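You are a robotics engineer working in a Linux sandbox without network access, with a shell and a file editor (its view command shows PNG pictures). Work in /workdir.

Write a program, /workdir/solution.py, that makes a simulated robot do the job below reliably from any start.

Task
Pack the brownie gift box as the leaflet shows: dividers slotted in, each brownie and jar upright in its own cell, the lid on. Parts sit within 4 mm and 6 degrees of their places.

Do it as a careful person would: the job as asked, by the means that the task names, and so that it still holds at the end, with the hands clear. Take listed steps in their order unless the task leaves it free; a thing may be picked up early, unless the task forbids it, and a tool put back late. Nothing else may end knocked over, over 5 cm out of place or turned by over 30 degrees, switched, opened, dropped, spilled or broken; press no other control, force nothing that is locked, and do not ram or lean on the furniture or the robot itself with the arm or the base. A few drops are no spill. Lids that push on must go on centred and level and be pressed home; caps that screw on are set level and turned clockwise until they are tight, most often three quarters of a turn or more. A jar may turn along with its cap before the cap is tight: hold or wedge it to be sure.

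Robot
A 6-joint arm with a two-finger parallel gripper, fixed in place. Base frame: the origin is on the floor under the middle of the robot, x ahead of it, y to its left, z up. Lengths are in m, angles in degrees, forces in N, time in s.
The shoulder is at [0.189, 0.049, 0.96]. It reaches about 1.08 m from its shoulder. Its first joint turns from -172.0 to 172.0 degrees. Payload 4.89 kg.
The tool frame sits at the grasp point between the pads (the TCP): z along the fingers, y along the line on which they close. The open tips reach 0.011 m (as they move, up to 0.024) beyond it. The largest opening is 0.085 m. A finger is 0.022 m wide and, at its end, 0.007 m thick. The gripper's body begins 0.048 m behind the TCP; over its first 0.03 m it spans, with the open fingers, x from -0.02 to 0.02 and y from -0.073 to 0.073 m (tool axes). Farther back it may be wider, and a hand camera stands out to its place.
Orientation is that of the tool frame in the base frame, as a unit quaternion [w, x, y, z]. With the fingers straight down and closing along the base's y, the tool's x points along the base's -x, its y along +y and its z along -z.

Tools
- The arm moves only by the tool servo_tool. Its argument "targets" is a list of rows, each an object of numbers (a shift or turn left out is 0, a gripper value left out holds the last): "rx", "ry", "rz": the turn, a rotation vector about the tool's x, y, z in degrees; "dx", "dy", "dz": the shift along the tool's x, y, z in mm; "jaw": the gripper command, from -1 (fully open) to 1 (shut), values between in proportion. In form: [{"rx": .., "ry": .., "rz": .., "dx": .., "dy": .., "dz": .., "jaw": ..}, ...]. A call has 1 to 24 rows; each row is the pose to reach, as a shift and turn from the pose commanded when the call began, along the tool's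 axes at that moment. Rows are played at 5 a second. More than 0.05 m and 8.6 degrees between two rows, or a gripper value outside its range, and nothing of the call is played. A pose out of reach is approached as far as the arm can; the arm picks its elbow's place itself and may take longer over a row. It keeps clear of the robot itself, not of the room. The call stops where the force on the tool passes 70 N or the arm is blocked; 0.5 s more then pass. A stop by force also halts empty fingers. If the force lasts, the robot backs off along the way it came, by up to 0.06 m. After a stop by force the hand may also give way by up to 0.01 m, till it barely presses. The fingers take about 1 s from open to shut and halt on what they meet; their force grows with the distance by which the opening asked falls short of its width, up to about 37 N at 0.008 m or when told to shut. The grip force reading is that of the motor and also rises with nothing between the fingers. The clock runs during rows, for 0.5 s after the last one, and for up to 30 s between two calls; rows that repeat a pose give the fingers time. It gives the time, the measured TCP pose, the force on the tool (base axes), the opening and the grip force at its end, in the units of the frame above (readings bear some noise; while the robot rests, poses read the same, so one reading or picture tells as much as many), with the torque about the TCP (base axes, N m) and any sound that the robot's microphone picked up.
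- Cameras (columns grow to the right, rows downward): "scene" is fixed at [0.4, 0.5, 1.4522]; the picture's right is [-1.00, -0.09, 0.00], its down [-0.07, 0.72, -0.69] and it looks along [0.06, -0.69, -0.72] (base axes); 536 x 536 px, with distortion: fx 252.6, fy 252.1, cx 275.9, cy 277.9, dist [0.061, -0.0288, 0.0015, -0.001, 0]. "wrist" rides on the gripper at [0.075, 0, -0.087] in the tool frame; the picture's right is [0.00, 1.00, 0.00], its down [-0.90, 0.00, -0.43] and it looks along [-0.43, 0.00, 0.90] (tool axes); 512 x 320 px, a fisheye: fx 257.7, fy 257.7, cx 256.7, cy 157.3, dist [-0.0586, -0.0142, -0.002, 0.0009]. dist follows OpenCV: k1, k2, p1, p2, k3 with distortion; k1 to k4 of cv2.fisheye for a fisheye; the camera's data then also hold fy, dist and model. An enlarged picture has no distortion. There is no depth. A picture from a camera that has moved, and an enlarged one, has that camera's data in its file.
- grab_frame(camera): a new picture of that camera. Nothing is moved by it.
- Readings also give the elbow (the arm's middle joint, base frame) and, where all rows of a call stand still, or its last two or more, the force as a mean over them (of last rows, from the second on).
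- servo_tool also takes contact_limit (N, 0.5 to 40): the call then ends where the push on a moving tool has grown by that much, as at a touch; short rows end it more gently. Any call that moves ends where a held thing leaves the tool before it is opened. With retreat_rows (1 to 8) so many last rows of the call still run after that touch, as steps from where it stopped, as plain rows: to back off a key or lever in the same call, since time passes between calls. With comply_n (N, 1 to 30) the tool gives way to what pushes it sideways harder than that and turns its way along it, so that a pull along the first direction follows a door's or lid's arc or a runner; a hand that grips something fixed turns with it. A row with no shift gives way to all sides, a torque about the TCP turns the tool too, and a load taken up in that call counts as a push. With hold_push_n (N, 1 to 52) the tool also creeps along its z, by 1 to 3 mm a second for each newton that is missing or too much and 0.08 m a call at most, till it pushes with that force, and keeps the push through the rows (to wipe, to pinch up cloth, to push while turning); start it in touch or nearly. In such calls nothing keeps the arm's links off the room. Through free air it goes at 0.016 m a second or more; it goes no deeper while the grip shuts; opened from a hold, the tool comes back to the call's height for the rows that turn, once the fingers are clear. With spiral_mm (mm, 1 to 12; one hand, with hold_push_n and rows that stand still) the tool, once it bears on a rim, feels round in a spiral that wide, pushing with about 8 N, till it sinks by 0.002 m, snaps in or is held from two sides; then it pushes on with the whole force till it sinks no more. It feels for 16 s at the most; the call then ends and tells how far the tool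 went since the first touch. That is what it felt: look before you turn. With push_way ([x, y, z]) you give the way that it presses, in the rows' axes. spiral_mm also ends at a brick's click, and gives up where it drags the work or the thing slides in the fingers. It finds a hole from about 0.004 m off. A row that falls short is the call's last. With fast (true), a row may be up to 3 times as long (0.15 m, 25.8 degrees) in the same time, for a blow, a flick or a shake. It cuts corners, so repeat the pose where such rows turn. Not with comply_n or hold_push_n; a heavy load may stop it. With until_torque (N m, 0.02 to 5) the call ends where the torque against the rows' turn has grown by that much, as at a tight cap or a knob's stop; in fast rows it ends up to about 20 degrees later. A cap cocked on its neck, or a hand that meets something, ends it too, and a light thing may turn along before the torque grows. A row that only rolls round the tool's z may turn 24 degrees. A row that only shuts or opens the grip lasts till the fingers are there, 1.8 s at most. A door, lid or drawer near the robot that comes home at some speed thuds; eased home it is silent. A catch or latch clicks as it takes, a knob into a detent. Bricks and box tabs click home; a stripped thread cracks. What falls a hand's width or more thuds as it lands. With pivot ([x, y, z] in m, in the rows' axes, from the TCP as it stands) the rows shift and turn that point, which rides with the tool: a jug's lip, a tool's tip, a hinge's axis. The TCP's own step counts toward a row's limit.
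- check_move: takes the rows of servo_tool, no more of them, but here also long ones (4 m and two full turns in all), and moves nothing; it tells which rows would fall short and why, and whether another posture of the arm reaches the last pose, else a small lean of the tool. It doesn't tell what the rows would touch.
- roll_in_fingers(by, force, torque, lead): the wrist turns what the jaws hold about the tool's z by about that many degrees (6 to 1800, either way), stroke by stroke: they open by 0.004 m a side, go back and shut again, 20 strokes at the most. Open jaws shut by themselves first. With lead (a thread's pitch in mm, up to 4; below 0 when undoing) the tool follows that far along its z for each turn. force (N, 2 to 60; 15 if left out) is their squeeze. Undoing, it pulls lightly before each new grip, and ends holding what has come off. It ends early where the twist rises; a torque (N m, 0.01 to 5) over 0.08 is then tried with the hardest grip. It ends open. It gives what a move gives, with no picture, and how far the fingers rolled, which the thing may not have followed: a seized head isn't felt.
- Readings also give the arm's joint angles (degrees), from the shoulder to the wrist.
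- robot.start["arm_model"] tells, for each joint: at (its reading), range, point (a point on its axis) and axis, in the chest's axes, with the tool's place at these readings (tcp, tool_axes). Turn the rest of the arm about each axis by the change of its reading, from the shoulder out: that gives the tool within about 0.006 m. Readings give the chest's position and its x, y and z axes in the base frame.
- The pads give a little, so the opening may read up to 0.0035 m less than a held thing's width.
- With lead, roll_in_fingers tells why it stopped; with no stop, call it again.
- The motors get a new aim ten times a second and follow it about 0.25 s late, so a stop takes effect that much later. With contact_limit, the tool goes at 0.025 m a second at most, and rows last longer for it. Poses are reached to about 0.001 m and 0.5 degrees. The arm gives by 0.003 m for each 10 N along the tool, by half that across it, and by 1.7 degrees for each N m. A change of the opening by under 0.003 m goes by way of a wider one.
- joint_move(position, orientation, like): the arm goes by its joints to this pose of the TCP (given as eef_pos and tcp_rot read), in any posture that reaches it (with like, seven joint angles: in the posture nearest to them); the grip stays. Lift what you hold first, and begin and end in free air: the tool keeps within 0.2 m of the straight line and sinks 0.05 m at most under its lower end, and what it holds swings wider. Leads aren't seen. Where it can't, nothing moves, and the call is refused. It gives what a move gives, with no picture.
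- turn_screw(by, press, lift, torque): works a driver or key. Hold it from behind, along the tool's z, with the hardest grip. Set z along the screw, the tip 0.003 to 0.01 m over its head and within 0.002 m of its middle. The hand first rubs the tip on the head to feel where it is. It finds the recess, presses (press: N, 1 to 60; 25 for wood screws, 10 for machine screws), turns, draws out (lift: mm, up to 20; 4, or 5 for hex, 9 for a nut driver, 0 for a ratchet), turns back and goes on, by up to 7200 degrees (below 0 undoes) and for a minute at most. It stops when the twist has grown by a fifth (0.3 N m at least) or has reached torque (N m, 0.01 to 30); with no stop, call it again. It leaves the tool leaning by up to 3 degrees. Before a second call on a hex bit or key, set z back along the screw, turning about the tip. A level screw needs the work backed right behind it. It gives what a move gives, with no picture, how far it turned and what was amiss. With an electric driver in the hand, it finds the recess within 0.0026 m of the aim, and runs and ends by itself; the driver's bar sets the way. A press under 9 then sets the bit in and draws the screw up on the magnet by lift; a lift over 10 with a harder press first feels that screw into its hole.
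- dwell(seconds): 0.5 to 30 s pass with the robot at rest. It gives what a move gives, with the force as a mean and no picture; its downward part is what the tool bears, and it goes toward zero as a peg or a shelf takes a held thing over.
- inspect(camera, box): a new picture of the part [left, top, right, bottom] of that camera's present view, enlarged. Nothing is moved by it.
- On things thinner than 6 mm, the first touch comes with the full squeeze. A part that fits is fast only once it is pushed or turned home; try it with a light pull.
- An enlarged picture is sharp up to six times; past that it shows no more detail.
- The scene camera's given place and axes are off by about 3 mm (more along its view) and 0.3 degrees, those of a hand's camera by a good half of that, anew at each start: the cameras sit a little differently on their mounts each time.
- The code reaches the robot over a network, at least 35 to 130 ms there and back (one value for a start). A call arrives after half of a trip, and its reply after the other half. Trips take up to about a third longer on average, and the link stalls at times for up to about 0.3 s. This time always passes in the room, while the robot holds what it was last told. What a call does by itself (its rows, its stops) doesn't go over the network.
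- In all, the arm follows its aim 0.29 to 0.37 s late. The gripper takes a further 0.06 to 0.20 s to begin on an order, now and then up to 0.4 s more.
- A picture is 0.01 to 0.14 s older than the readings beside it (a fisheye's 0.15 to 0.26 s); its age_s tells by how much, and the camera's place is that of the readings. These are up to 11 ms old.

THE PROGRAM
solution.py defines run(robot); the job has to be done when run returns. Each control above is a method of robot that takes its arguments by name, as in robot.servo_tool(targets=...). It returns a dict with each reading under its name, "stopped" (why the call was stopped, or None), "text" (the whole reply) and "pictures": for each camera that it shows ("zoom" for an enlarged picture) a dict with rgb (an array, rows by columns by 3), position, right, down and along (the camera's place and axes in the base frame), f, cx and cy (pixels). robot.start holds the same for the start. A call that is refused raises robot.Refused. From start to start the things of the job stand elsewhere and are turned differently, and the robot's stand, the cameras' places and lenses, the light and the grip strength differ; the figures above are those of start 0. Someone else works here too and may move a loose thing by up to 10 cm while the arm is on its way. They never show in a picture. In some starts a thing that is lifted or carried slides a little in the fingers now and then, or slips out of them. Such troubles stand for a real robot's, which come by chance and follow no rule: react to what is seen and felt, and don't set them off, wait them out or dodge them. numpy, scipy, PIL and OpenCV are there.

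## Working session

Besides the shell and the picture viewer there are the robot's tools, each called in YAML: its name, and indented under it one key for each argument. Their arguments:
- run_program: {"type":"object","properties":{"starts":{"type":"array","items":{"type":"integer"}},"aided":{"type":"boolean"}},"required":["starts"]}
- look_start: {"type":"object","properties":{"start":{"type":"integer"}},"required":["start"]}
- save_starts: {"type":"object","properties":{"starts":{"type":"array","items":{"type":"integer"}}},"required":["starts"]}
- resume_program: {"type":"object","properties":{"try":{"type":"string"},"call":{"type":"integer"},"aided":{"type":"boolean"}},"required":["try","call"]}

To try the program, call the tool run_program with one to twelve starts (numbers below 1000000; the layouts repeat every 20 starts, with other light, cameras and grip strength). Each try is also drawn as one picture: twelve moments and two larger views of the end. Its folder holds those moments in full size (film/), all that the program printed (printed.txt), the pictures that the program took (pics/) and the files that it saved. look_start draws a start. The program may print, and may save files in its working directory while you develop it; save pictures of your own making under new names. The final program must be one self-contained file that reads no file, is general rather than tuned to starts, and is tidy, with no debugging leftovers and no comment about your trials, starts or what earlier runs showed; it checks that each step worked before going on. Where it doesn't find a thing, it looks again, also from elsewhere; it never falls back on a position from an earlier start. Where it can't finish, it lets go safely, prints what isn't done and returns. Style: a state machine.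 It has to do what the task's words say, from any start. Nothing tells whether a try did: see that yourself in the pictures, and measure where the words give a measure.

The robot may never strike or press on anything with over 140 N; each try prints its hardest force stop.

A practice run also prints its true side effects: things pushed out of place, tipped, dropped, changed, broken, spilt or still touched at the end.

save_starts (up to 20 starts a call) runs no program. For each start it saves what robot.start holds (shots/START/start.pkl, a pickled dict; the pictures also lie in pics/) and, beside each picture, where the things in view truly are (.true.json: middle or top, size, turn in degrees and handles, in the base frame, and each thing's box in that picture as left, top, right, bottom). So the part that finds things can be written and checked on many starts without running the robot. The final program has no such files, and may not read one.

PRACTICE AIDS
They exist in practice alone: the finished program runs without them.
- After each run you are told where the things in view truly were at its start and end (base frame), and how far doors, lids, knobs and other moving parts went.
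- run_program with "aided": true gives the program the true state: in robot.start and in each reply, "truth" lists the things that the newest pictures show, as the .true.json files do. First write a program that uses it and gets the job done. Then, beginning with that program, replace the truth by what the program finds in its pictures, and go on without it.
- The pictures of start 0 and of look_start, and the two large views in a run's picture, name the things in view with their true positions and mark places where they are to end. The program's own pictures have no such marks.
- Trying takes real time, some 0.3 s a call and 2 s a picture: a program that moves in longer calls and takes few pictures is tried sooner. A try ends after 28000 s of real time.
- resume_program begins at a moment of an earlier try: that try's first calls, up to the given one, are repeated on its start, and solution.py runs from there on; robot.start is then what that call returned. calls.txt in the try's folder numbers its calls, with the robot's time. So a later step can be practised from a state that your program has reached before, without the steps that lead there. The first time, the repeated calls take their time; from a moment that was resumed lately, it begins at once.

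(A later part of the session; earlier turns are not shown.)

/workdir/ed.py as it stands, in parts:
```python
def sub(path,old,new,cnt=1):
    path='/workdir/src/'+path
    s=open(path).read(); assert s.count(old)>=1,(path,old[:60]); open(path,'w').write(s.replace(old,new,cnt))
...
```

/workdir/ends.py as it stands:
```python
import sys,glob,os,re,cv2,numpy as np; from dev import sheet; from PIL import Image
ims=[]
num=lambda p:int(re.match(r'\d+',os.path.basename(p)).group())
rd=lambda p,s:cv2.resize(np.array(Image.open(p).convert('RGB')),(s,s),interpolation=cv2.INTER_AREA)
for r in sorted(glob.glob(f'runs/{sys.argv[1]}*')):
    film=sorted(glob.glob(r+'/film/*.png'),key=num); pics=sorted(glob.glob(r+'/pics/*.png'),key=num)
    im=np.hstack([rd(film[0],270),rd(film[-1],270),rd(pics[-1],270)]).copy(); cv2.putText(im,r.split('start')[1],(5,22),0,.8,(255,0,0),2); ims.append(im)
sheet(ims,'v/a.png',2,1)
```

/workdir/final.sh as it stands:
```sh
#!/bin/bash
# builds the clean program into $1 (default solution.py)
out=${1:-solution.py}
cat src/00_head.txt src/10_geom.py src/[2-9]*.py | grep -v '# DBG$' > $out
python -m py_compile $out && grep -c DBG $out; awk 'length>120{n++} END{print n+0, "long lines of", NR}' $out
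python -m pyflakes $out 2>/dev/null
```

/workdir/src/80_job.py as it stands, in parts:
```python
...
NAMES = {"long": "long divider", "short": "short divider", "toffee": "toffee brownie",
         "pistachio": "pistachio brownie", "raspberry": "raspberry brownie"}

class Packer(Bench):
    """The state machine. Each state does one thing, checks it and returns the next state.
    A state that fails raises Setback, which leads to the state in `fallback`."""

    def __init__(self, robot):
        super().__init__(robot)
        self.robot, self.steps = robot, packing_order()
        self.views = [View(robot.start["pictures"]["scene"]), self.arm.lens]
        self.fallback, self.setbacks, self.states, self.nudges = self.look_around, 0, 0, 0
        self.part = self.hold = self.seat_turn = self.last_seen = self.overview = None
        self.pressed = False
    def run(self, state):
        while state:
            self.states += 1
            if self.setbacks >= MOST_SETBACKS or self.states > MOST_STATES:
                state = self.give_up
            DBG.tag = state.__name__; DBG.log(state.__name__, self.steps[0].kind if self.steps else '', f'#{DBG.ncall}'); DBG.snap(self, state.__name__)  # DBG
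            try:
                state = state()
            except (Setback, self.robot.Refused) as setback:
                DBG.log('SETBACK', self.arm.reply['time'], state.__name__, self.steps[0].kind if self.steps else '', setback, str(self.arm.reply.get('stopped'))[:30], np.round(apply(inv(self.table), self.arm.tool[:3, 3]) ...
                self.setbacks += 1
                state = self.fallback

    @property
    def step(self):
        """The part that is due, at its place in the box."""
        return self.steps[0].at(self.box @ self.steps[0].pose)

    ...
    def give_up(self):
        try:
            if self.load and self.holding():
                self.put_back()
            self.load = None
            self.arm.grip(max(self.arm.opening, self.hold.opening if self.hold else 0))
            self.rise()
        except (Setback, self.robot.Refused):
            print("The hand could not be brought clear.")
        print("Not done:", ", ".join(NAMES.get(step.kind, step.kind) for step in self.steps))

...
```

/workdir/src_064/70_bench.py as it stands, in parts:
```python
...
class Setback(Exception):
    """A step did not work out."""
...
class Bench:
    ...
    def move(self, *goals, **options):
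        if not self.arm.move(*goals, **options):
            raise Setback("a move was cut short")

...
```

resume_program:
  try: "059_start120"
  call: 348

```text
start 120: the program ran to its end; ended at 494 s after 65 calls; force stops 0; side effects: none; picture: runs/071_start120/film.png
truly, at the start (base frame, m): long gold divider middle [0.525, 0.299, 0.762], turned 18.0 degrees; long gold divider middle [0.536, 0.265, 0.762], turned 18.0 degrees; short gold divider middle [0.548, 0.231, 0.762], turned 18.0 degrees; short gold divider middle [0.559, 0.197, 0.762], turned 18.0 degrees; short gold divider middle [0.571, 0.163, 0.762], turned 18.0 degrees; toffee sauce jar middle [0.389, -0.162, 0.757], turned -148.0 degrees; toffee sauce jar middle [0.425, -0.285, 0.761], turned -151.0 degrees; toffee brownie middle [0.655, -0.217, 0.761], turned -133.0 degrees; toffee brownie middle [0.807, -0.428, 0.755], turned 157.0 degrees; toffee brownie middle [0.382, -0.364, 0.755], turned 13.0 degrees; toffee brownie middle [0.589, -0.415, 0.761], turned 42.0 degrees; pistachio brownie middle [0.466, -0.19, 0.76], turned -30.0 degrees; pistachio brownie middle [0.681, -0.089, 0.757], turned -4.0 degrees; raspberry brownie middle [0.629, -0.314, 0.761], turned -23.0 degrees; raspberry brownie middle [0.708, 0.093, 0.755], turned -98.0 degrees; blondie middle [0.73, -0.267, 0.761], turned -101.0 degrees
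truly, at the end (base frame, m): long gold divider middle [0.536, -0.041, 0.765], turned 90.0 degrees; long gold divider middle [0.586, -0.041, 0.765], turned 90.0 degrees; short gold divider middle [0.561, -0.041, 0.765], turned 0.0 degrees; short gold divider middle [0.561, -0.091, 0.765], turned 0.0 degrees; short gold divider middle [0.562, 0.009, 0.765], turned 0.0 degrees; toffee sauce jar middle [0.562, -0.065, 0.765], turned -147.0 degrees; toffee sauce jar middle [0.561, -0.018, 0.765], turned -153.0 degrees; toffee brownie middle [0.511, -0.066, 0.763], turned -90.0 degrees; toffee brownie middle [0.561, -0.115, 0.763], turned 92.0 degrees; toffee brownie middle [0.611, -0.015, 0.763], turned -1.0 degrees; toffee brownie middle [0.56, 0.035, 0.763], turned 0.0 degrees; pistachio brownie middle [0.466, -0.19, 0.76], turned -30.0 degrees; pistachio brownie middle [0.681, -0.089, 0.757], turned -4.0 degrees; raspberry brownie middle [0.629, -0.314, 0.761], turned -23.0 degrees; raspberry brownie middle [0.708, 0.093, 0.755], turned -98.0 degrees; blondie middle [0.73, -0.267, 0.761], turned -101.0 degrees
The box is packed and its lid is on.
```

```bash
cd /workdir && cp final_064.py solution.py; cut -c1-200 $(ls -d runs/071*)/log.txt | grep -v "route\|view" | head -50
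```

```text
search toffee #384
    t418.0 n3 [ 759.6 -400.5  937. ] err[-0.7  0.7  0.5] F[-0.18, 0.22, 0.16] T[0.02, 0.0, 0.02] w85.1 g0.1    
      shape 1.02 toffee [ 0.894 -0.449  0.77 ] 0.98 1.0
locate toffee #389
      plan toffee 4.9 (9.067, 270.0, 40.0, -12.0, 8.0, 0.065, 0.041, 0.012, 0.0, 0.0)
SETBACK 418.0 locate toffee there is no clear way to move None [ 199. -360.  197.]
recover toffee #391
    t421.8 n3 [ 759.6 -400.5  936.9] err[-0.4  0.5  0.3] F[0.02, 0.03, -0.14] T[0.0, 0.02, 0.0] w85.1 g0.0    
search toffee #392
    t423.9 n6 [ 818.7 -407.9  922.9] err[ 1.5 -0.7 -1.2] F[0.43, -0.16, 0.26] T[-0.01, -0.01, 0.0] w85.1 g0.1    
      remeasure toffee 0.92 1.0 [-0.3 -0.2  0.3] [ 0.1  0.5 -0.6] z -0.0001 lean 3.8
locate toffee #397
      plan toffee 5.0 (9.067, 270.0, 40.0, -12.0, 8.0, 0.065, 0.041, 0.012, 0.0, 0.0)
SETBACK 423.9 locate toffee there is no clear way to move None [ 258. -368.  183.]
recover toffee #398
    t427.3 n3 [ 818.7 -407.9  922.9] err[ 1.1 -0.5 -0.9] F[0.01, 0.04, -0.05] T[0.02, 0.0, -0.01] w85.1 g0.0    
search toffee #399
    t429.0 n3 [ 817.9 -408.6  923.9] err[ 0.6 -1.1 -0.2] F[0.02, 0.08, -0.06] T[0.0, -0.01, 0.0] w85.1 g0.1    
      remeasure toffee 0.95 1.0 [-0.   0.  -0.5] [-0.2 -0.1  0. ] z -0.0006 lean 3.6
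locate toffee #404
      plan toffee 5.0 (9.067, 270.0, 40.0, -12.0, 8.0, 0.065, 0.041, 0.012, 0.0, 0.0)
pull_out toffee #405
      pull 4.2 130 [ 889.5 -443.   794.8] [-35.  130.1 -36. ] [-0.07732079  0.02053036  0.        ]
    t442.8 n18 [ 812.1 -422.8  809. ] err[-0.1 -0.3 -0.8] F[-0.14, 0.1, 0.08] T[0.02, -0.01, 0.04] w0.3 g25.8    
    t447.2 n10 [ 889.8 -443.4  810.1] err[ 0.3 -0.4  0.3] F[0.14, -0.07, 0.26] T[0.0, -0.03, 0.01] w0.3 g25.9 {'contact_limit': 8}   
    t449.6 n13 [ 888.9 -443.9  793.7] err[-0.6 -0.9  7.9] F[0.0, 0.0, 0.2] T[0.04, 0.01, -0.01] w0.3 g26.0 {'contact_limit': 3}  stopped in row 9: the force on the tool changed by as much as was asked
    t450.9 n3 [ 889.3 -443.6  793.6] err[0.4 0.3 1.7] F[-0.3, -0.37, 2.85] T[0.02, -0.04, -0.01] w0.3 g25.5    
    t456.4 n24 [ 812.7 -422.1  793.6] err[1.1 1.3 1.7] F[1.29, 0.07, 3.0] T[0.01, -0.07, -0.03] w0.3 g26.0 {'contact_limit': 15}   
    t458.5 n7 [ 812.7 -423.6  810.1] err[ 0.5 -1.1  0.3] F[-0.18, 0.35, -0.28] T[0.03, 0.01, 0.01] w0.3 g25.3    
    t460.6 n7 [ 812.5 -423.4  855.9] err[ 0.  -0.4  0.3] F[0.05, -0.12, -0.04] T[-0.01, 0.01, 0.03] w0.3 g25.5    
search toffee #415
    t464.5 n15 [ 775.6 -392.1  935.5] err[ 0.2  1.7 -1. ] F[-0.4, 0.16, -0.18] T[0.01, -0.04, 0.06] w85.2 g0.1    
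      shape 1.02 toffee [ 0.818 -0.427  0.769] 0.96 1.0
locate toffee #420
      plan toffee 7.0 (4.5, 270.0, 30.0, 0.0, 0.0, 0.05, 0.041, 0.012, 0.0, 0.0)
    t467.9 n7 [ 813.9 -423.   851.8] err[ 1.2  1.5 -0.4] F[-0.04, 0.06, 0.28] T[0.03, 0.03, -0.02] w50.2 g0.1    
      remeasure toffee 0.99 0.88 [-0.2  0.3  0.3] [-0.6 -0.5 -0.2] z -0.0005 lean 0.4
grasp toffee #426
      plan toffee 7.1 (4.5, 270.0, 30.0, 0.0, 0.0, 0.05, 0.041, 0.012, 0.0, 0.0)
    t470.3 n3 [ 813.7 -423.1  806.8] err[ 1.5  1.5 -0.7] F[0.19, 0.0, -0.37] T[0.01, -0.02, 0.03] w50.2 g0.1    
    t472.4 n3 [ 811.8 -425.6  780.7] err[-0.4 -1.  -1.8] F[-0.05, 0.05, 0.32] T[0.0, 0.0, -0.01] w50.2 g0.0 {'contact_limit': 6}   
    t474.0 n3 [ 811.8 -425.6  780.9] err[-0.4 -0.9 -1.3] F[-0.2, -0.02, 0.14] T[-0.02, 0.0, 0.01] w41.1 g14.8    
    t475.9 n6 [ 812.4 -424.7  853.8] err[0.2 0.  1.6] F[-0.9, -0.4, -0.5] T[-0.01, 0.01, 0.01] w41.1 g14.1    
carry toffee #434
    t479.3 n13 [ 558.4 -110.8  849.2] err[-1.8 -0.9 -2.9] F[-0.2, 0.23, -0.81] T[0.01, 0.02, 0.0] w41.1 g14.9    
align toffee #436
      held 0.93 0.0 [0.6 0.1 0.5] [-0.   0.2 -0.1]
insert toffee #437
    t481.4 n3 [ 559.2 -110.2  848.1] err[-0.8 -0.3 -0.3] F[0.16, 0.06, -0.9] T[-0.01, 0.04, -0.03] w41.1 g14.6    
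    t483.7 n8 [ 560.  -109.7  831.8] err[0.  0.2 1.4] F[-0.02, -0.11, -0.76] T[0.0, 0.01, -0.01] w41.1 g14.8 {'contact_limit': 5}   
```

```bash
cd /workdir && python - <<'EOF'
from ed import *
sub('70_bench.py','''raise Setback("a move was cut short")''','''raise Setback(self.arm.reply["stopped"] or "a pose is out of reach")''')
sub('80_job.py','''                self.setbacks += 1
                state = self.fallback
''','''                print(f"Setback with the {name(self.steps[0])}, in {state.__name__}: {setback}.")
                self.setbacks += 1
                state = self.fallback
''')
sub('80_job.py','''

class Packer(Bench):''','''

def name(part):
    return NAMES.get(part.kind, part.kind)


class Packer(Bench):''')
sub('80_job.py','''", ".join(NAMES.get(step.kind, step.kind) for step in self.steps))''','''", ".join(map(name, self.steps)))''')
EOF
grep -n "\bname\b" src/*.py | grep -v 05_dbg; ./final.sh final_072.py && cp final_072.py solution.py && rm -rf src_072 && cp -r src src_072; diff final_064.py final_072.py; cat src/00_head.txt
```

```text
src/40_fit.py:17:        for name, value in dict(along=unit(b - a), out=out, faces=face, backs=back).items():
src/40_fit.py:18:            setattr(self, name, np.vstack([getattr(self, name), np.tile(value, (count, 1))]))
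src/40_fit.py:19:        for name, value in dict(sign=sign, radius=radius, tag=tag).items():
src/40_fit.py:20:            setattr(self, name, np.append(getattr(self, name), [value] * count))
src/40_fit.py:35:        """Adds a box with rounded edges; `tags` name its upper, upright and lower edges."""
src/55_room.py:14:    """What the hand and the arm must keep clear of: fixtures, as blocks by name, and loose parts."""
src/65_find.py:190:    return max(names, key=lambda name: name[0], default=(0, None))[1]
src/80_job.py:12:def name(part):
src/80_job.py:38:                print(f"Setback with the {name(self.steps[0])}, in {state.__name__}: {setback}.")
src/80_job.py:555:        print("Not done:", ", ".join(map(name, self.steps)))
0
0 long lines of 2237
827c827
< TABLE_HEIGHT = 0.74
---
> TABLE_HEIGHT, WALL_GAP = 0.74, 8 * MM  # the table stands clear of the walls by at least this gap
1288c1288
<             for end, side in ((y.min(), -1), (y.max(), 1))]
---
>             for end, side in ((y.min() - WALL_GAP, -1), (y.max() + WALL_GAP, 1))]
1504c1504
<             raise Setback("a move was cut short")
---
>             raise Setback(self.arm.reply["stopped"] or "a pose is out of reach")
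1698a1699,1702
> def name(part):
>     return NAMES.get(part.kind, part.kind)
> 
> 
1718a1723
>                 print(f"Setback with the {name(self.steps[0])}, in {state.__name__}: {setback}.")
2136,2137c2141,2142
<     def pull_out(self):
<         """Draws a sweet out of a spot that is too tight for a hold, with the shut fingers pressing on its top."""
---
>     def plan_pull(self):
>         """A pose that sets a finger tip on the sweet's top, and a shift from there into the open."""
2141,2157c2146,2174
<         way = max(ways, key=lambda way: sum(min(block.distance(top + share * way) for block in blocks)
<                                             for share in (0.3, 0.6, 1)))
<         pulls = []
<         for slant, yaw, spin in itertools.product(range(20, 61, 10), range(-40, 41, 10), range(0, 360, 15)):
<             tool = turn(z=heading(self.table) + yaw) @ turn(y=180 - slant) @ turn(z=spin) @ shift(z=-tip_reach(0))
<             tool = shift(*top - apply(tool, skin)[:, 2].min() * UP) @ tool
<             gap = min(self.room.clearance(shift(*offset) @ tool, skin) for offset in (0 * way, 15 * MM * UP, way))
<             pulls.append((min(gap, Room.ENOUGH), tool))
<         for gap, tool in sorted(pulls, key=lambda pull: -pull[0]):
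<             if gap > MM and self.room.reachable(shift(*way) @ tool, tool):
<                 break
<         else:
<             raise Setback("there is no room for the fingers")
<         self.go(shift(*way + 15 * MM * UP) @ tool, 0.0)
<         self.move(shift(z=15 * MM) @ tool, step=15 * MM)
<         self.arm.move(shift(z=-3 * MM) @ tool, step=4 * MM, contact_limit=3)
<         self.arm.move(shift(*way) @ self.arm.aim, step=4 * MM, hold_push_n=4, push_way=(-tool[2, :3]).tolist())
---
>         ways.sort(key=lambda way: -sum(min(block.distance(top + share * way) for block in blocks)
>                                        for share in (0.3, 0.6, 1)))
>         tools, pulls = [], []
>         for slant, yaw, spin in itertools.product(range(20, 61, 5), range(-40, 41, 5), range(0, 360, 10)):
>             tool = turn(z=heading(self.table) + yaw) @ turn(y=180 - slant) @ turn(z=spin)
>             tips = apply(tool, skin[skin[:, 2] > tip_reach(0) - MM])
>             tools.append(shift(*top - tips[tips[:, 2] < tips[:, 2].min() + MM].mean(0)) @ tool)
>         tools.sort(key=lambda tool: -self.room.clearance(tool, skin))
>         for tool, way in itertools.product(tools[:200], ways[:3]):
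>             tool = shift(*-4 * MM * unit(way)) @ tool  # behind the middle, lest the sweet tip over
>             offsets = (15 * MM * UP, *(share * way - 5 * MM * UP for share in (0, 0.5, 1)))
>             pulls.append((min(self.room.clearance(shift(*offset) @ tool, skin) for offset in offsets), tool, way))
>         for gap, tool, way in sorted(pulls, key=lambda pull: -pull[0]):
>             if gap > 0 and self.room.reachable(shift(*way) @ tool, tool):
>                 return tool, way
>         raise Setback("there is no room for the fingers")
> 
>     def pull_out(self):
>         """Draws a sweet out of a spot that is too tight for a hold, with the shut fingers pressing on its top."""
>         tool, way = self.plan_pull()
>         outside = shift(*way + 15 * MM * UP) @ tool
>         self.go(outside, 0.0)
>         touched = (self.arm.move(shift(z=15 * MM) @ tool, step=15 * MM, contact_limit=8)
>                    and not self.arm.move(shift(z=-9 * MM) @ tool, step=3 * MM, contact_limit=3))
>         if touched:
>             self.arm.move(shift(z=-1.8 * MM) @ self.arm.aim)
>             self.arm.move(shift(*way) @ self.arm.aim, step=4 * MM, contact_limit=15)
>             self.last_seen = shift(*way) @ self.last_seen
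>         self.arm.move(shift(z=15 * MM) @ self.arm.aim, outside, step=15 * MM)
2159c2176
<         self.last_seen, self.setbacks = shift(*way) @ self.last_seen, self.setbacks + 1
---
>         self.setbacks += 1
2212c2229
<         print("Not done:", ", ".join(NAMES.get(step.kind, step.kind) for step in self.steps))
---
>         print("Not done:", ", ".join(map(name, self.steps)))
"""Packs the brownie gift box: dividers, jars, brownies and lid, in the leaflet's order.

The hand camera finds and measures everything by fitting the things' edges to its pictures.
`Packer`, at the end of the file, is the state machine that does the job.
"""
```

```bash
cd /workdir && python - <<'EOF'
from ed import *
sub('80_job.py','def name(part):','def label(part):')
sub('80_job.py','''f"Setback with the {name(self.steps[0])}, in {state.__name__}: {setback}."''','''f"Setback in {state.__name__} ({label(self.steps[0])} due): {setback}."''')
sub('80_job.py','map(name, self.steps)','map(label, self.steps)')
EOF
grep -n "\blabel\b" src/*.py; ./final.sh final_072.py && cp final_072.py solution.py && rm -rf src_072 && cp -r src src_072
```

```text
src/80_job.py:12:def label(part):
src/80_job.py:38:                print(f"Setback in {state.__name__} ({label(self.steps[0])} due): {setback}.")
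src/80_job.py:555:        print("Not done:", ", ".join(map(label, self.steps)))
0
0 long lines of 2237
```

run_program:
  starts: [160,161,162,163,164,165,166,167,168,169]

```text
start 160: the program ran to its end; ended at 728 s after 622 calls; force stops 0; side effects: none; picture: runs/072_start160/film.png
truly, at the start (base frame, m): long gold divider middle [0.525, 0.299, 0.762], turned 18.0 degrees; long gold divider middle [0.536, 0.265, 0.762], turned 18.0 degrees; short gold divider middle [0.548, 0.231, 0.762], turned 18.0 degrees; short gold divider middle [0.559, 0.197, 0.762], turned 18.0 degrees; short gold divider middle [0.571, 0.163, 0.762], turned 18.0 degrees; toffee sauce jar middle [0.389, -0.162, 0.757], turned -148.0 degrees; toffee sauce jar middle [0.425, -0.285, 0.761], turned -151.0 degrees; toffee brownie middle [0.655, -0.217, 0.761], turned -133.0 degrees; toffee brownie middle [0.807, -0.428, 0.755], turned 157.0 degrees; toffee brownie middle [0.382, -0.364, 0.755], turned 13.0 degrees; toffee brownie middle [0.589, -0.415, 0.761], turned 42.0 degrees; pistachio brownie middle [0.466, -0.19, 0.76], turned -30.0 degrees; pistachio brownie middle [0.681, -0.089, 0.757], turned -4.0 degrees; raspberry brownie middle [0.629, -0.314, 0.761], turned -23.0 degrees; raspberry brownie middle [0.708, 0.093, 0.755], turned -98.0 degrees; blondie middle [0.73, -0.267, 0.761], turned -101.0 degrees
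truly, at the end (base frame, m): long gold divider middle [0.536, -0.04, 0.765], turned 90.0 degrees; long gold divider middle [0.586, -0.04, 0.765], turned 90.0 degrees; short gold divider middle [0.561, -0.04, 0.765], turned 0.0 degrees; short gold divider middle [0.562, -0.09, 0.765], turned 0.0 degrees; short gold divider middle [0.561, 0.01, 0.765], turned 0.0 degrees; toffee sauce jar middle [0.561, -0.014, 0.765], turned -145.0 degrees; toffee sauce jar middle [0.561, -0.064, 0.765], turned -150.0 degrees; toffee brownie middle [0.511, -0.066, 0.763], turned -90.0 degrees; toffee brownie middle [0.56, -0.115, 0.763], turned 92.0 degrees; toffee brownie middle [0.611, -0.016, 0.763], turned 2.0 degrees; toffee brownie middle [0.561, 0.036, 0.763], turned 0.0 degrees; pistachio brownie middle [0.509, -0.017, 0.763], turned -90.0 degrees; pistachio brownie middle [0.611, -0.065, 0.763], turned 2.0 degrees; raspberry brownie middle [0.512, -0.117, 0.763], turned 2.0 degrees; raspberry brownie middle [0.61, 0.035, 0.763], turned -90.0 degrees; blondie middle [0.61, -0.113, 0.763], turned -90.0 degrees
The box is packed and its lid is on.

start 161: the program ran to its end; ended at 708 s after 609 calls; force stops 0; side effects: none; picture: runs/072_start161/film.png
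truly, at the start (base frame, m): long gold divider middle [0.682, 0.172, 0.762], turned -5.0 degrees; long gold divider middle [0.679, 0.136, 0.762], turned -5.0 degrees; short gold divider middle [0.676, 0.101, 0.762], turned -5.0 degrees; short gold divider middle [0.673, 0.065, 0.762], turned -5.0 degrees; short gold divider middle [0.669, 0.029, 0.762], turned -5.0 degrees; toffee sauce jar middle [0.694, -0.498, 0.763], turned 4.0 degrees; toffee sauce jar middle [0.572, -0.303, 0.76], turned 134.0 degrees; toffee brownie middle [0.731, -0.337, 0.761], turned 180.0 degrees; toffee brownie middle [0.536, -0.473, 0.755], turned 115.0 degrees; toffee brownie middle [0.55, -0.033, 0.755], turned 139.0 degrees; toffee brownie middle [0.772, -0.569, 0.755], turned -94.0 degrees; pistachio brownie middle [0.659, -0.294, 0.76], turned -104.0 degrees; pistachio brownie middle [0.854, -0.378, 0.761], turned -39.0 degrees; raspberry brownie middle [0.716, -0.425, 0.761], turned 84.0 degrees; raspberry brownie middle [0.952, -0.54, 0.755], turned 85.0 degrees; blondie middle [0.847, -0.048, 0.755], turned -143.0 degrees
truly, at the end (base frame, m): long gold divider middle [0.686, -0.141, 0.765], turned -90.0 degrees; long gold divider middle [0.736, -0.141, 0.765], turned -90.0 degrees; short gold divider middle [0.71, -0.141, 0.765], turned 0.0 degrees; short gold divider middle [0.71, -0.191, 0.765], turned 0.0 degrees; short gold divider middle [0.711, -0.091, 0.765], turned 0.0 degrees; toffee sauce jar middle [0.709, -0.167, 0.765], turned 6.0 degrees; toffee sauce jar middle [0.711, -0.116, 0.765], turned 135.0 degrees; toffee brownie middle [0.76, -0.115, 0.763], turned -180.0 degrees; toffee brownie middle [0.661, -0.167, 0.763], turned 93.0 degrees; toffee brownie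 middle [0.711, -0.067, 0.763], turned 91.0 degrees; toffee brownie middle [0.711, -0.216, 0.763], turned -91.0 degrees; pistachio brownie middle [0.66, -0.117, 0.763], turned -178.0 degrees; pistachio brownie middle [0.76, -0.166, 0.763], turned 4.0 degrees; raspberry brownie middle [0.76, -0.066, 0.763], turned 90.0 degrees; raspberry brownie middle [0.662, -0.217, 0.763], turned -180.0 degrees; blondie middle [0.66, -0.065, 0.763], turned -179.0 degrees
The box is packed and its lid is on.

start 162: the program ran to its end; ended at 721 s after 591 calls; force stops 0; side effects: none; picture: runs/072_start162/film.png
truly, at the start (base frame, m): long gold divider middle [0.591, 0.229, 0.762], turned -18.0 degrees; long gold divider middle [0.58, 0.194, 0.762], turned -18.0 degrees; short gold divider middle [0.569, 0.16, 0.762], turned -18.0 degrees; short gold divider middle [0.558, 0.126, 0.762], turned -18.0 degrees; short gold divider middle [0.547, 0.091, 0.762], turned -18.0 degrees; toffee sauce jar middle [0.761, -0.092, 0.757], turned 4.0 degrees; toffee sauce jar middle [0.547, -0.521, 0.757], turned 62.0 degrees; toffee brownie middle [0.443, -0.272, 0.755], turned -99.0 degrees; toffee brownie middle [0.457, 0.004, 0.755], turned 164.0 degrees; toffee brownie middle [0.791, -0.299, 0.76], turned 95.0 degrees; toffee brownie middle [0.452, -0.502, 0.755], turned 49.0 degrees; pistachio brownie middle [0.448, -0.15, 0.755], turned -164.0 degrees; pistachio brownie middle [0.48, -0.357, 0.76], turned -144.0 degrees; raspberry brownie middle [0.9, -0.474, 0.755], turned -172.0 degrees; raspberry brownie middle [0.669, -0.432, 0.761], turned 69.0 degrees; blondie middle [0.549, -0.283, 0.761], turned -102.0 degrees
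truly, at the end (base frame, m): long gold divider middle [0.586, -0.091, 0.765], turned -90.0 degrees; long gold divider middle [0.636, -0.091, 0.765], turned -90.0 degrees; short gold divider middle [0.611, -0.141, 0.765], turned 0.0 degrees; short gold divider middle [0.611, -0.041, 0.765], turned 0.0 degrees; toffee sauce jar middle [0.611, -0.065, 0.765], turned 4.0 degrees; toffee sauce jar middle [0.612, -0.117, 0.765], turned 59.0 degrees; toffee brownie middle [0.56, -0.116, 0.763], turned -90.0 degrees; toffee brownie middle [0.61, -0.017, 0.763], turned 92.0 degrees; toffee brownie middle [0.661, -0.064, 0.763], turned 92.0 degrees; toffee brownie middle [0.612, -0.166, 0.763], turned 88.0 degrees; pistachio brownie middle [0.66, -0.114, 0.763], turned 179.0 degrees; pistachio brownie middle [0.56, -0.066, 0.763], turned 179.0 degrees; raspberry brownie middle [0.562, -0.166, 0.763], turned 179.0 degrees; raspberry brownie middle [0.661, -0.015, 0.763], turned 92.0 degrees; blondie middle [0.659, -0.165, 0.763], turned -92.0 degrees; blondie middle [0.561, -0.017, 0.763], turned 180.0 degrees
The box is packed and its lid is on.

start 163: the program ran to its end; ended at 668 s after 645 calls; force stops 0; side effects: none; picture: runs/072_start163/film.png
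truly, at the start (base frame, m): long gold divider middle [0.525, -0.156, 0.762], turned -59.0 degrees; long gold divider middle [0.494, -0.175, 0.762], turned -59.0 degrees; short gold divider middle [0.463, -0.193, 0.762], turned -59.0 degrees; short gold divider middle [0.432, -0.212, 0.762], turned -59.0 degrees; short gold divider middle [0.401, -0.23, 0.762], turned -59.0 degrees; toffee sauce jar middle [0.104, -0.397, 0.757], turned -53.0 degrees; toffee sauce jar middle [0.076, -0.568, 0.763], turned -157.0 degrees; toffee brownie middle [0.022, -0.661, 0.761], turned 13.0 degrees; toffee brownie middle [0.059, -0.749, 0.759], turned 26.0 degrees; toffee brownie middle [-0.096, -0.575, 0.755], turned -96.0 degrees; toffee brownie middle [0.163, -0.546, 0.761], turned 86.0 degrees; pistachio brownie middle [0.029, -0.481, 0.758], turned 108.0 degrees; pistachio brownie middle [0.201, -0.896, 0.755], turned -152.0 degrees; raspberry brownie middle [-0.052, -0.519, 0.755], turned 149.0 degrees; raspberry brownie middle [0.321, -0.613, 0.755], turned 144.0 degrees; blondie middle [0.236, -0.709, 0.761], turned -80.0 degrees
truly, at the end (base frame, m): long gold divider middle [0.279, -0.405, 0.765], turned -135.0 degrees; long gold divider middle [0.315, -0.441, 0.765], turned -135.0 degrees; short gold divider middle [0.262, -0.458, 0.765], turned -45.0 degrees; short gold divider middle [0.332, -0.388, 0.765], turned -45.0 degrees; toffee sauce jar middle [0.281, -0.441, 0.765], turned -57.0 degrees; toffee sauce jar middle [0.315, -0.405, 0.765], turned -157.0 degrees; toffee brownie middle [0.351, -0.443, 0.763], turned 43.0 degrees; toffee brownie middle [0.244, -0.477, 0.763], turned 45.0 degrees; toffee brownie middle [0.351, -0.371, 0.763], turned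 -46.0 degrees; toffee brownie middle [0.244, -0.405, 0.763], turned 43.0 degrees; pistachio brownie middle [0.314, -0.477, 0.763], turned 45.0 degrees; pistachio brownie middle [0.277, -0.37, 0.763], turned 137.0 degrees; raspberry brownie middle [0.209, -0.44, 0.763], turned 134.0 degrees; raspberry brownie middle [0.385, -0.407, 0.763], turned 133.0 degrees; blondie middle [0.279, -0.512, 0.763], turned -44.0 degrees; blondie middle [0.316, -0.335, 0.763], turned -133.0 degrees
The box is packed and its lid is on.

start 164: the program ran to its end; ended at 713 s after 582 calls; force stops 0; side effects: none; picture: runs/072_start164/film.png
truly, at the start (base frame, m): long gold divider middle [0.666, 0.308, 0.762], turned -19.0 degrees; long gold divider middle [0.654, 0.274, 0.762], turned -19.0 degrees; short gold divider middle [0.642, 0.24, 0.762], turned -19.0 degrees; short gold divider middle [0.631, 0.206, 0.762], turned -19.0 degrees; short gold divider middle [0.619, 0.172, 0.762], turned -19.0 degrees; toffee sauce jar middle [0.761, -0.434, 0.761], turned 105.0 degrees; toffee sauce jar middle [0.506, -0.164, 0.757], turned -80.0 degrees; toffee brownie middle [0.481, -0.295, 0.755], turned -51.0 degrees; toffee brownie middle [0.666, -0.252, 0.761], turned 180.0 degrees; toffee brownie middle [0.603, -0.322, 0.761], turned -108.0 degrees; toffee brownie middle [0.505, -0.418, 0.755], turned 46.0 degrees; pistachio brownie middle [0.811, -0.354, 0.761], turned -7.0 degrees; pistachio brownie middle [0.917, -0.429, 0.755], turned 79.0 degrees; raspberry brownie middle [0.718, -0.332, 0.761], turned 28.0 degrees; raspberry brownie middle [0.632, -0.457, 0.755], turned -117.0 degrees; blondie middle [0.821, 0.046, 0.755], turned -23.0 degrees
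truly, at the end (base frame, m): long gold divider middle [0.635, -0.04, 0.765], turned -90.0 degrees; long gold divider middle [0.685, -0.04, 0.765], turned -90.0 degrees; short gold divider middle [0.66, -0.04, 0.765], turned 0.0 degrees; short gold divider middle [0.66, -0.09, 0.765], turned 0.0 degrees; short gold divider middle [0.66, 0.01, 0.765], turned 0.0 degrees; toffee sauce jar middle [0.66, -0.064, 0.765], turned 105.0 degrees; toffee sauce jar middle [0.66, -0.017, 0.765], turned -78.0 degrees; toffee brownie middle [0.661, 0.035, 0.763], turned 0.0 degrees; toffee brownie middle [0.709, -0.014, 0.763], turned -180.0 degrees; toffee brownie middle [0.61, -0.066, 0.763], turned -90.0 degrees; toffee brownie middle [0.662, -0.115, 0.763], turned 2.0 degrees; pistachio brownie middle [0.71, -0.066, 0.763], turned 0.0 degrees; pistachio brownie middle [0.609, -0.016, 0.763], turned -179.0 degrees; raspberry brownie middle [0.71, 0.034, 0.763], turned 1.0 degrees; raspberry brownie middle [0.611, -0.116, 0.763], turned -89.0 degrees; blondie middle [0.709, -0.115, 0.763], turned 1.0 degrees
The box is packed and its lid is on.

start 165: the program ran to its end; ended at 676 s after 606 calls; force stops 0; side effects: none; picture: runs/072_start165/film.png
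truly, at the start (base frame, m): long gold divider middle [0.491, 0.219, 0.762], turned 4.0 degrees; long gold divider middle [0.493, 0.183, 0.762], turned 4.0 degrees; short gold divider middle [0.496, 0.147, 0.762], turned 4.0 degrees; short gold divider middle [0.499, 0.111, 0.762], turned 4.0 degrees; short gold divider middle [0.502, 0.076, 0.762], turned 4.0 degrees; toffee sauce jar middle [0.534, -0.497, 0.763], turned -89.0 degrees; toffee sauce jar middle [0.517, -0.378, 0.763], turned 58.0 degrees; toffee brownie middle [0.398, -0.382, 0.755], turned -39.0 degrees; toffee brownie middle [0.401, -0.276, 0.755], turned -98.0 degrees; toffee brownie middle [0.395, -0.205, 0.755], turned -66.0 degrees; toffee brownie middle [0.592, -0.576, 0.755], turned 97.0 degrees; pistachio brownie middle [0.509, -0.569, 0.755], turned 18.0 degrees; pistachio brownie middle [0.383, -0.472, 0.755], turned -24.0 degrees; raspberry brownie middle [0.703, -0.567, 0.755], turned -156.0 degrees; raspberry brownie middle [0.638, -0.479, 0.761], turned 76.0 degrees; blondie middle [0.84, -0.483, 0.755], turned 25.0 degrees
truly, at the end (base frame, m): long gold divider middle [0.535, -0.141, 0.765], turned 90.0 degrees; long gold divider middle [0.585, -0.141, 0.765], turned 90.0 degrees; short gold divider middle [0.56, -0.14, 0.765], turned 0.0 degrees; short gold divider middle [0.56, -0.191, 0.765], turned 0.0 degrees; short gold divider middle [0.56, -0.091, 0.765], turned 0.0 degrees; toffee sauce jar middle [0.56, -0.165, 0.765], turned -95.0 degrees; toffee sauce jar middle [0.561, -0.116, 0.765], turned 57.0 degrees; toffee brownie middle [0.56, -0.066, 0.763], turned -90.0 degrees; toffee brownie middle [0.609, -0.116, 0.763], turned -90.0 degrees; toffee brownie middle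 [0.51, -0.166, 0.763], turned -90.0 degrees; toffee brownie middle [0.56, -0.216, 0.763], turned 90.0 degrees; pistachio brownie middle [0.511, -0.117, 0.763], turned 0.0 degrees; pistachio brownie middle [0.61, -0.165, 0.763], turned 0.0 degrees; raspberry brownie middle [0.51, -0.215, 0.763], turned 178.0 degrees; raspberry brownie middle [0.611, -0.066, 0.763], turned 86.0 degrees; blondie middle [0.51, -0.067, 0.763], turned 0.0 degrees
The box is packed and its lid is on.

start 166: the program ran to its end; ended at 661 s after 558 calls; force stops 0; side effects: none; picture: runs/072_start166/film.png
truly, at the start (base frame, m): long gold divider middle [0.612, 0.129, 0.762], turned 1.0 degrees; long gold divider middle [0.613, 0.093, 0.762], turned 1.0 degrees; short gold divider middle [0.614, 0.057, 0.762], turned 1.0 degrees; short gold divider middle [0.615, 0.021, 0.762], turned 1.0 degrees; short gold divider middle [0.616, -0.015, 0.762], turned 1.0 degrees; toffee sauce jar middle [0.518, -0.169, 0.757], turned -98.0 degrees; toffee sauce jar middle [0.66, -0.572, 0.763], turned -79.0 degrees; toffee brownie middle [0.55, -0.586, 0.759], turned 17.0 degrees; toffee brownie middle [0.491, -0.233, 0.755], turned -19.0 degrees; toffee brownie middle [0.528, -0.335, 0.758], turned 96.0 degrees; toffee brownie middle [0.478, -0.526, 0.755], turned 93.0 degrees; pistachio brownie middle [0.489, -0.437, 0.755], turned 1.0 degrees; pistachio brownie middle [0.829, -0.54, 0.761], turned 93.0 degrees; raspberry brownie middle [0.655, -0.446, 0.761], turned 8.0 degrees; raspberry brownie middle [0.752, -0.338, 0.76], turned 140.0 degrees; blondie middle [0.888, -0.606, 0.755], turned -164.0 degrees
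truly, at the end (base frame, m): long gold divider middle [0.636, -0.19, 0.765], turned 90.0 degrees; long gold divider middle [0.686, -0.19, 0.765], turned 90.0 degrees; short gold divider middle [0.661, -0.241, 0.765], turned 0.0 degrees; short gold divider middle [0.66, -0.14, 0.765], turned 0.0 degrees; toffee sauce jar middle [0.661, -0.217, 0.765], turned -94.0 degrees; toffee sauce jar middle [0.661, -0.167, 0.765], turned -78.0 degrees; toffee brownie middle [0.661, -0.265, 0.763], turned 1.0 degrees; toffee brownie middle [0.661, -0.116, 0.763], turned -89.0 degrees; toffee brownie middle [0.611, -0.214, 0.763], turned 92.0 degrees; toffee brownie middle [0.71, -0.165, 0.763], turned 88.0 degrees; pistachio brownie middle [0.711, -0.216, 0.763], turned 0.0 degrees; pistachio brownie middle [0.611, -0.166, 0.763], turned 92.0 degrees; raspberry brownie middle [0.711, -0.117, 0.763], turned 0.0 degrees; raspberry brownie middle [0.612, -0.265, 0.763], turned 178.0 degrees; blondie middle [0.611, -0.115, 0.763], turned 180.0 degrees; blondie middle [0.711, -0.266, 0.763], turned 2.0 degrees
The box is packed and its lid is on.

start 167: the program ran to its end; ended at 694 s after 607 calls; force stops 0; side effects: none; picture: runs/072_start167/film.png
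truly, at the start (base frame, m): long gold divider middle [0.446, 0.215, 0.762], turned -2.0 degrees; long gold divider middle [0.444, 0.179, 0.762], turned -2.0 degrees; short gold divider middle [0.443, 0.143, 0.762], turned -2.0 degrees; short gold divider middle [0.442, 0.107, 0.762], turned -2.0 degrees; short gold divider middle [0.44, 0.071, 0.762], turned -2.0 degrees; toffee sauce jar middle [0.345, -0.179, 0.757], turned -33.0 degrees; toffee sauce jar middle [0.567, -0.243, 0.762], turned -67.0 degrees; toffee brownie middle [0.532, -0.503, 0.755], turned 18.0 degrees; toffee brownie middle [0.349, -0.497, 0.755], turned -169.0 degrees; toffee brownie middle [0.344, -0.256, 0.755], turned 13.0 degrees; toffee brownie middle [0.498, -0.395, 0.761], turned 143.0 degrees; pistachio brownie middle [0.505, -0.258, 0.761], turned 80.0 degrees; pistachio brownie middle [0.654, -0.522, 0.755], turned 70.0 degrees; raspberry brownie middle [0.648, -0.441, 0.761], turned 61.0 degrees; raspberry brownie middle [0.456, -0.471, 0.761], turned 28.0 degrees; blondie middle [0.368, -0.341, 0.759], turned 61.0 degrees
truly, at the end (base frame, m): long gold divider middle [0.485, -0.09, 0.765], turned -90.0 degrees; long gold divider middle [0.535, -0.09, 0.765], turned -90.0 degrees; short gold divider middle [0.509, -0.09, 0.765], turned 0.0 degrees; short gold divider middle [0.51, -0.14, 0.765], turned 0.0 degrees; short gold divider middle [0.509, -0.04, 0.765], turned 0.0 degrees; toffee sauce jar middle [0.51, -0.065, 0.765], turned -34.0 degrees; toffee sauce jar middle [0.51, -0.116, 0.765], turned -67.0 degrees; toffee brownie middle [0.51, -0.013, 0.763], turned -2.0 degrees; toffee brownie middle [0.51, -0.165, 0.763], turned -179.0 degrees; toffee brownie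 middle [0.56, -0.064, 0.763], turned -2.0 degrees; toffee brownie middle [0.46, -0.115, 0.763], turned 178.0 degrees; pistachio brownie middle [0.56, -0.115, 0.763], turned 89.0 degrees; pistachio brownie middle [0.46, -0.065, 0.763], turned 0.0 degrees; raspberry brownie middle [0.46, -0.165, 0.763], turned 88.0 degrees; raspberry brownie middle [0.56, -0.015, 0.763], turned -1.0 degrees; blondie middle [0.459, -0.016, 0.763], turned 90.0 degrees
The box is packed and its lid is on.

start 168: the program ran to its end; ended at 688 s after 559 calls; force stops 0; side effects: none; picture: runs/072_start168/film.png
truly, at the start (base frame, m): long gold divider middle [0.66, 0.21, 0.762], turned -25.0 degrees; long gold divider middle [0.645, 0.178, 0.762], turned -25.0 degrees; short gold divider middle [0.63, 0.145, 0.762], turned -25.0 degrees; short gold divider middle [0.615, 0.113, 0.762], turned -25.0 degrees; short gold divider middle [0.599, 0.08, 0.762], turned -25.0 degrees; toffee sauce jar middle [0.519, -0.519, 0.76], turned 1.0 degrees; toffee sauce jar middle [0.825, -0.531, 0.762], turned 71.0 degrees; toffee brownie middle [0.722, -0.355, 0.761], turned 177.0 degrees; toffee brownie middle [0.536, -0.22, 0.757], turned 7.0 degrees; toffee brownie middle [0.722, -0.453, 0.761], turned 48.0 degrees; toffee brownie middle [0.513, -0.3, 0.758], turned 26.0 degrees; pistachio brownie middle [0.804, -0.135, 0.755], turned -92.0 degrees; pistachio brownie middle [0.645, -0.568, 0.755], turned -105.0 degrees; raspberry brownie middle [0.82, -0.25, 0.755], turned 39.0 degrees; raspberry brownie middle [0.825, -0.362, 0.761], turned 85.0 degrees; blondie middle [0.753, -0.554, 0.758], turned 136.0 degrees
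truly, at the end (base frame, m): long gold divider middle [0.635, -0.141, 0.765], turned -90.0 degrees; long gold divider middle [0.685, -0.141, 0.765], turned -90.0 degrees; short gold divider middle [0.659, -0.141, 0.765], turned 0.0 degrees; short gold divider middle [0.66, -0.191, 0.765], turned 0.0 degrees; short gold divider middle [0.659, -0.092, 0.765], turned 0.0 degrees; toffee sauce jar middle [0.66, -0.114, 0.765], turned 3.0 degrees; toffee sauce jar middle [0.658, -0.166, 0.765], turned 69.0 degrees; toffee brownie middle [0.71, -0.117, 0.763], turned 179.0 degrees; toffee brownie middle [0.611, -0.168, 0.763], turned 0.0 degrees; toffee brownie middle [0.657, -0.217, 0.763], turned -1.0 degrees; toffee brownie middle [0.66, -0.067, 0.763], turned 89.0 degrees; pistachio brownie middle [0.709, -0.166, 0.763], turned -92.0 degrees; pistachio brownie middle [0.61, -0.116, 0.763], turned -179.0 degrees; raspberry brownie middle [0.611, -0.216, 0.763], turned -1.0 degrees; raspberry brownie middle [0.711, -0.066, 0.763], turned 89.0 degrees; blondie middle [0.609, -0.067, 0.763], turned 90.0 degrees
The box is packed and its lid is on.

start 169: the program ran to its end; ended at 715 s after 605 calls; force stops 0; side effects: none; picture: runs/072_start169/film.png
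truly, at the start (base frame, m): long gold divider middle [0.603, 0.23, 0.762], turned 14.0 degrees; long gold divider middle [0.612, 0.195, 0.762], turned 14.0 degrees; short gold divider middle [0.621, 0.16, 0.762], turned 14.0 degrees; short gold divider middle [0.63, 0.125, 0.762], turned 14.0 degrees; short gold divider middle [0.639, 0.09, 0.762], turned 14.0 degrees; toffee sauce jar middle [0.516, -0.206, 0.757], turned -175.0 degrees; toffee sauce jar middle [0.505, -0.065, 0.757], turned 130.0 degrees; toffee brownie middle [0.779, -0.26, 0.761], turned 43.0 degrees; toffee brownie middle [0.603, -0.368, 0.761], turned 48.0 degrees; toffee brownie middle [0.492, -0.496, 0.755], turned 13.0 degrees; toffee brownie middle [0.598, -0.515, 0.755], turned -103.0 degrees; pistachio brownie middle [0.827, -0.108, 0.755], turned 60.0 degrees; pistachio brownie middle [0.68, -0.52, 0.755], turned 73.0 degrees; raspberry brownie middle [0.49, -0.364, 0.755], turned -179.0 degrees; raspberry brownie middle [0.828, -0.186, 0.755], turned -2.0 degrees; blondie middle [0.827, -0.374, 0.761], turned 13.0 degrees
truly, at the end (base frame, m): long gold divider middle [0.635, -0.09, 0.765], turned 91.0 degrees; long gold divider middle [0.685, -0.09, 0.765], turned 90.0 degrees; short gold divider middle [0.66, -0.09, 0.765], turned 0.0 degrees; short gold divider middle [0.66, -0.14, 0.765], turned 0.0 degrees; short gold divider middle [0.66, -0.04, 0.765], turned 0.0 degrees; toffee sauce jar middle [0.661, -0.116, 0.765], turned -173.0 degrees; toffee sauce jar middle [0.66, -0.066, 0.765], turned 130.0 degrees; toffee brownie middle [0.61, -0.115, 0.763], turned 0.0 degrees; toffee brownie middle [0.711, -0.066, 0.763], turned 87.0 degrees; toffee brownie middle [0.661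, -0.017, 0.763], turned 0.0 degrees; toffee brownie middle [0.661, -0.165, 0.763], turned -92.0 degrees; pistachio brownie middle [0.711, -0.116, 0.763], turned 92.0 degrees; pistachio brownie middle [0.61, -0.065, 0.763], turned 180.0 degrees; raspberry brownie middle [0.711, -0.016, 0.763], turned 177.0 degrees; raspberry brownie middle [0.612, -0.166, 0.763], turned 0.0 degrees; blondie middle [0.712, -0.166, 0.763], turned 1.0 degrees
The box is packed and its lid is on.
```

```bash
cd /workdir; md5sum solution.py final_064.py final_072.py runs/072_start160/solution.py; ls -d src_072; ./final.sh /tmp/x.py; echo "exit $?"; python ends.py 072
```

```text
fca2960f262883604c714f4444cc4324  solution.py
fca2960f262883604c714f4444cc4324  final_064.py
4ef4da2f82c4cbe4e109680a0643eddf  final_072.py
fca2960f262883604c714f4444cc4324  runs/072_start160/solution.py
0
0 long lines of 2237
exit 1ls: cannot access 'src_072': No such file or directory
```

View /workdir/v/a.png

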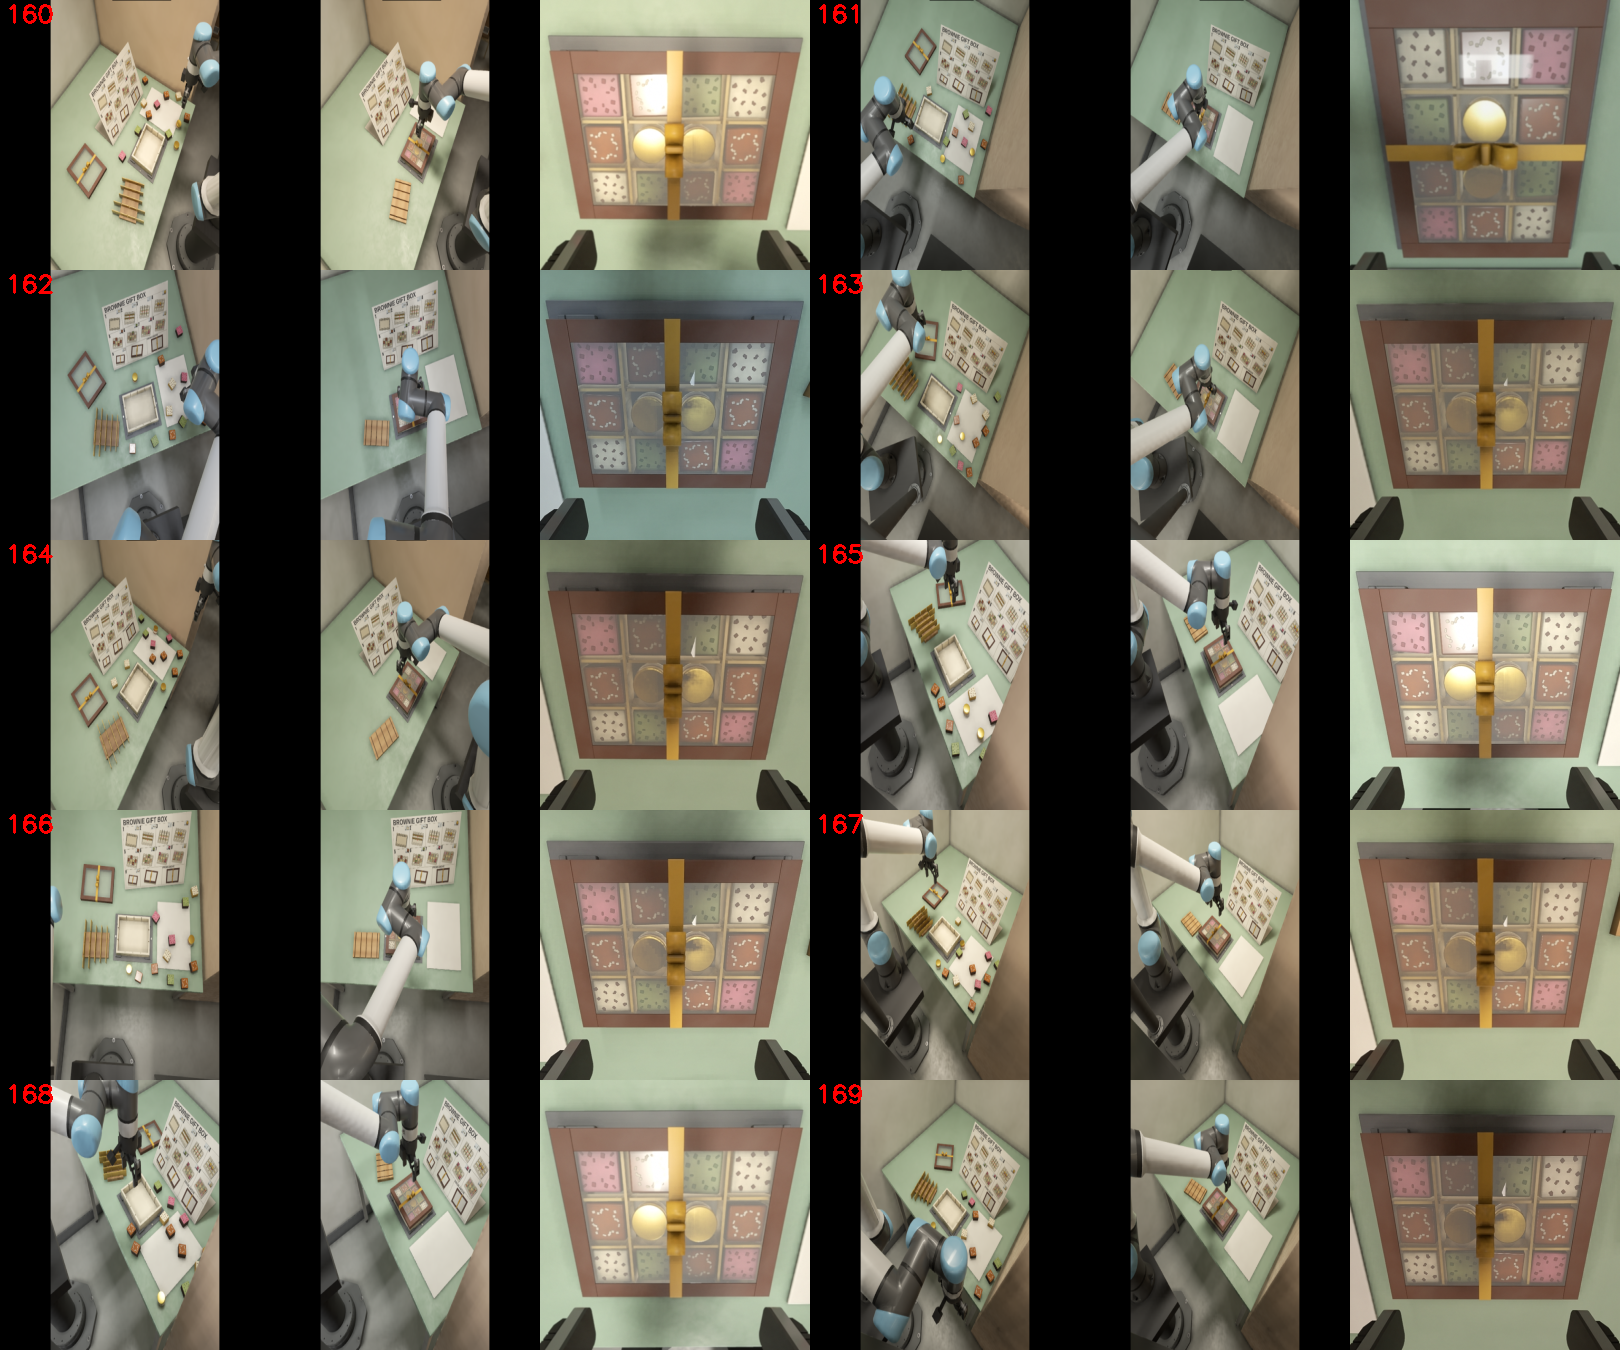

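```bash
cd /workdir && sed -i '/pyflakes/d' final.sh; ./final.sh final_073.py; cp final_073.py solution.py; cp -r src src_073; md5sum solution.py final_073.py final_064.py; grep -c plan_pull solution.py
```

```text
0
0 long lines of 2237
4ef4da2f82c4cbe4e109680a0643eddf  solution.py
4ef4da2f82c4cbe4e109680a0643eddf  final_073.py
fca2960f262883604c714f4444cc4324  final_064.py
2
```

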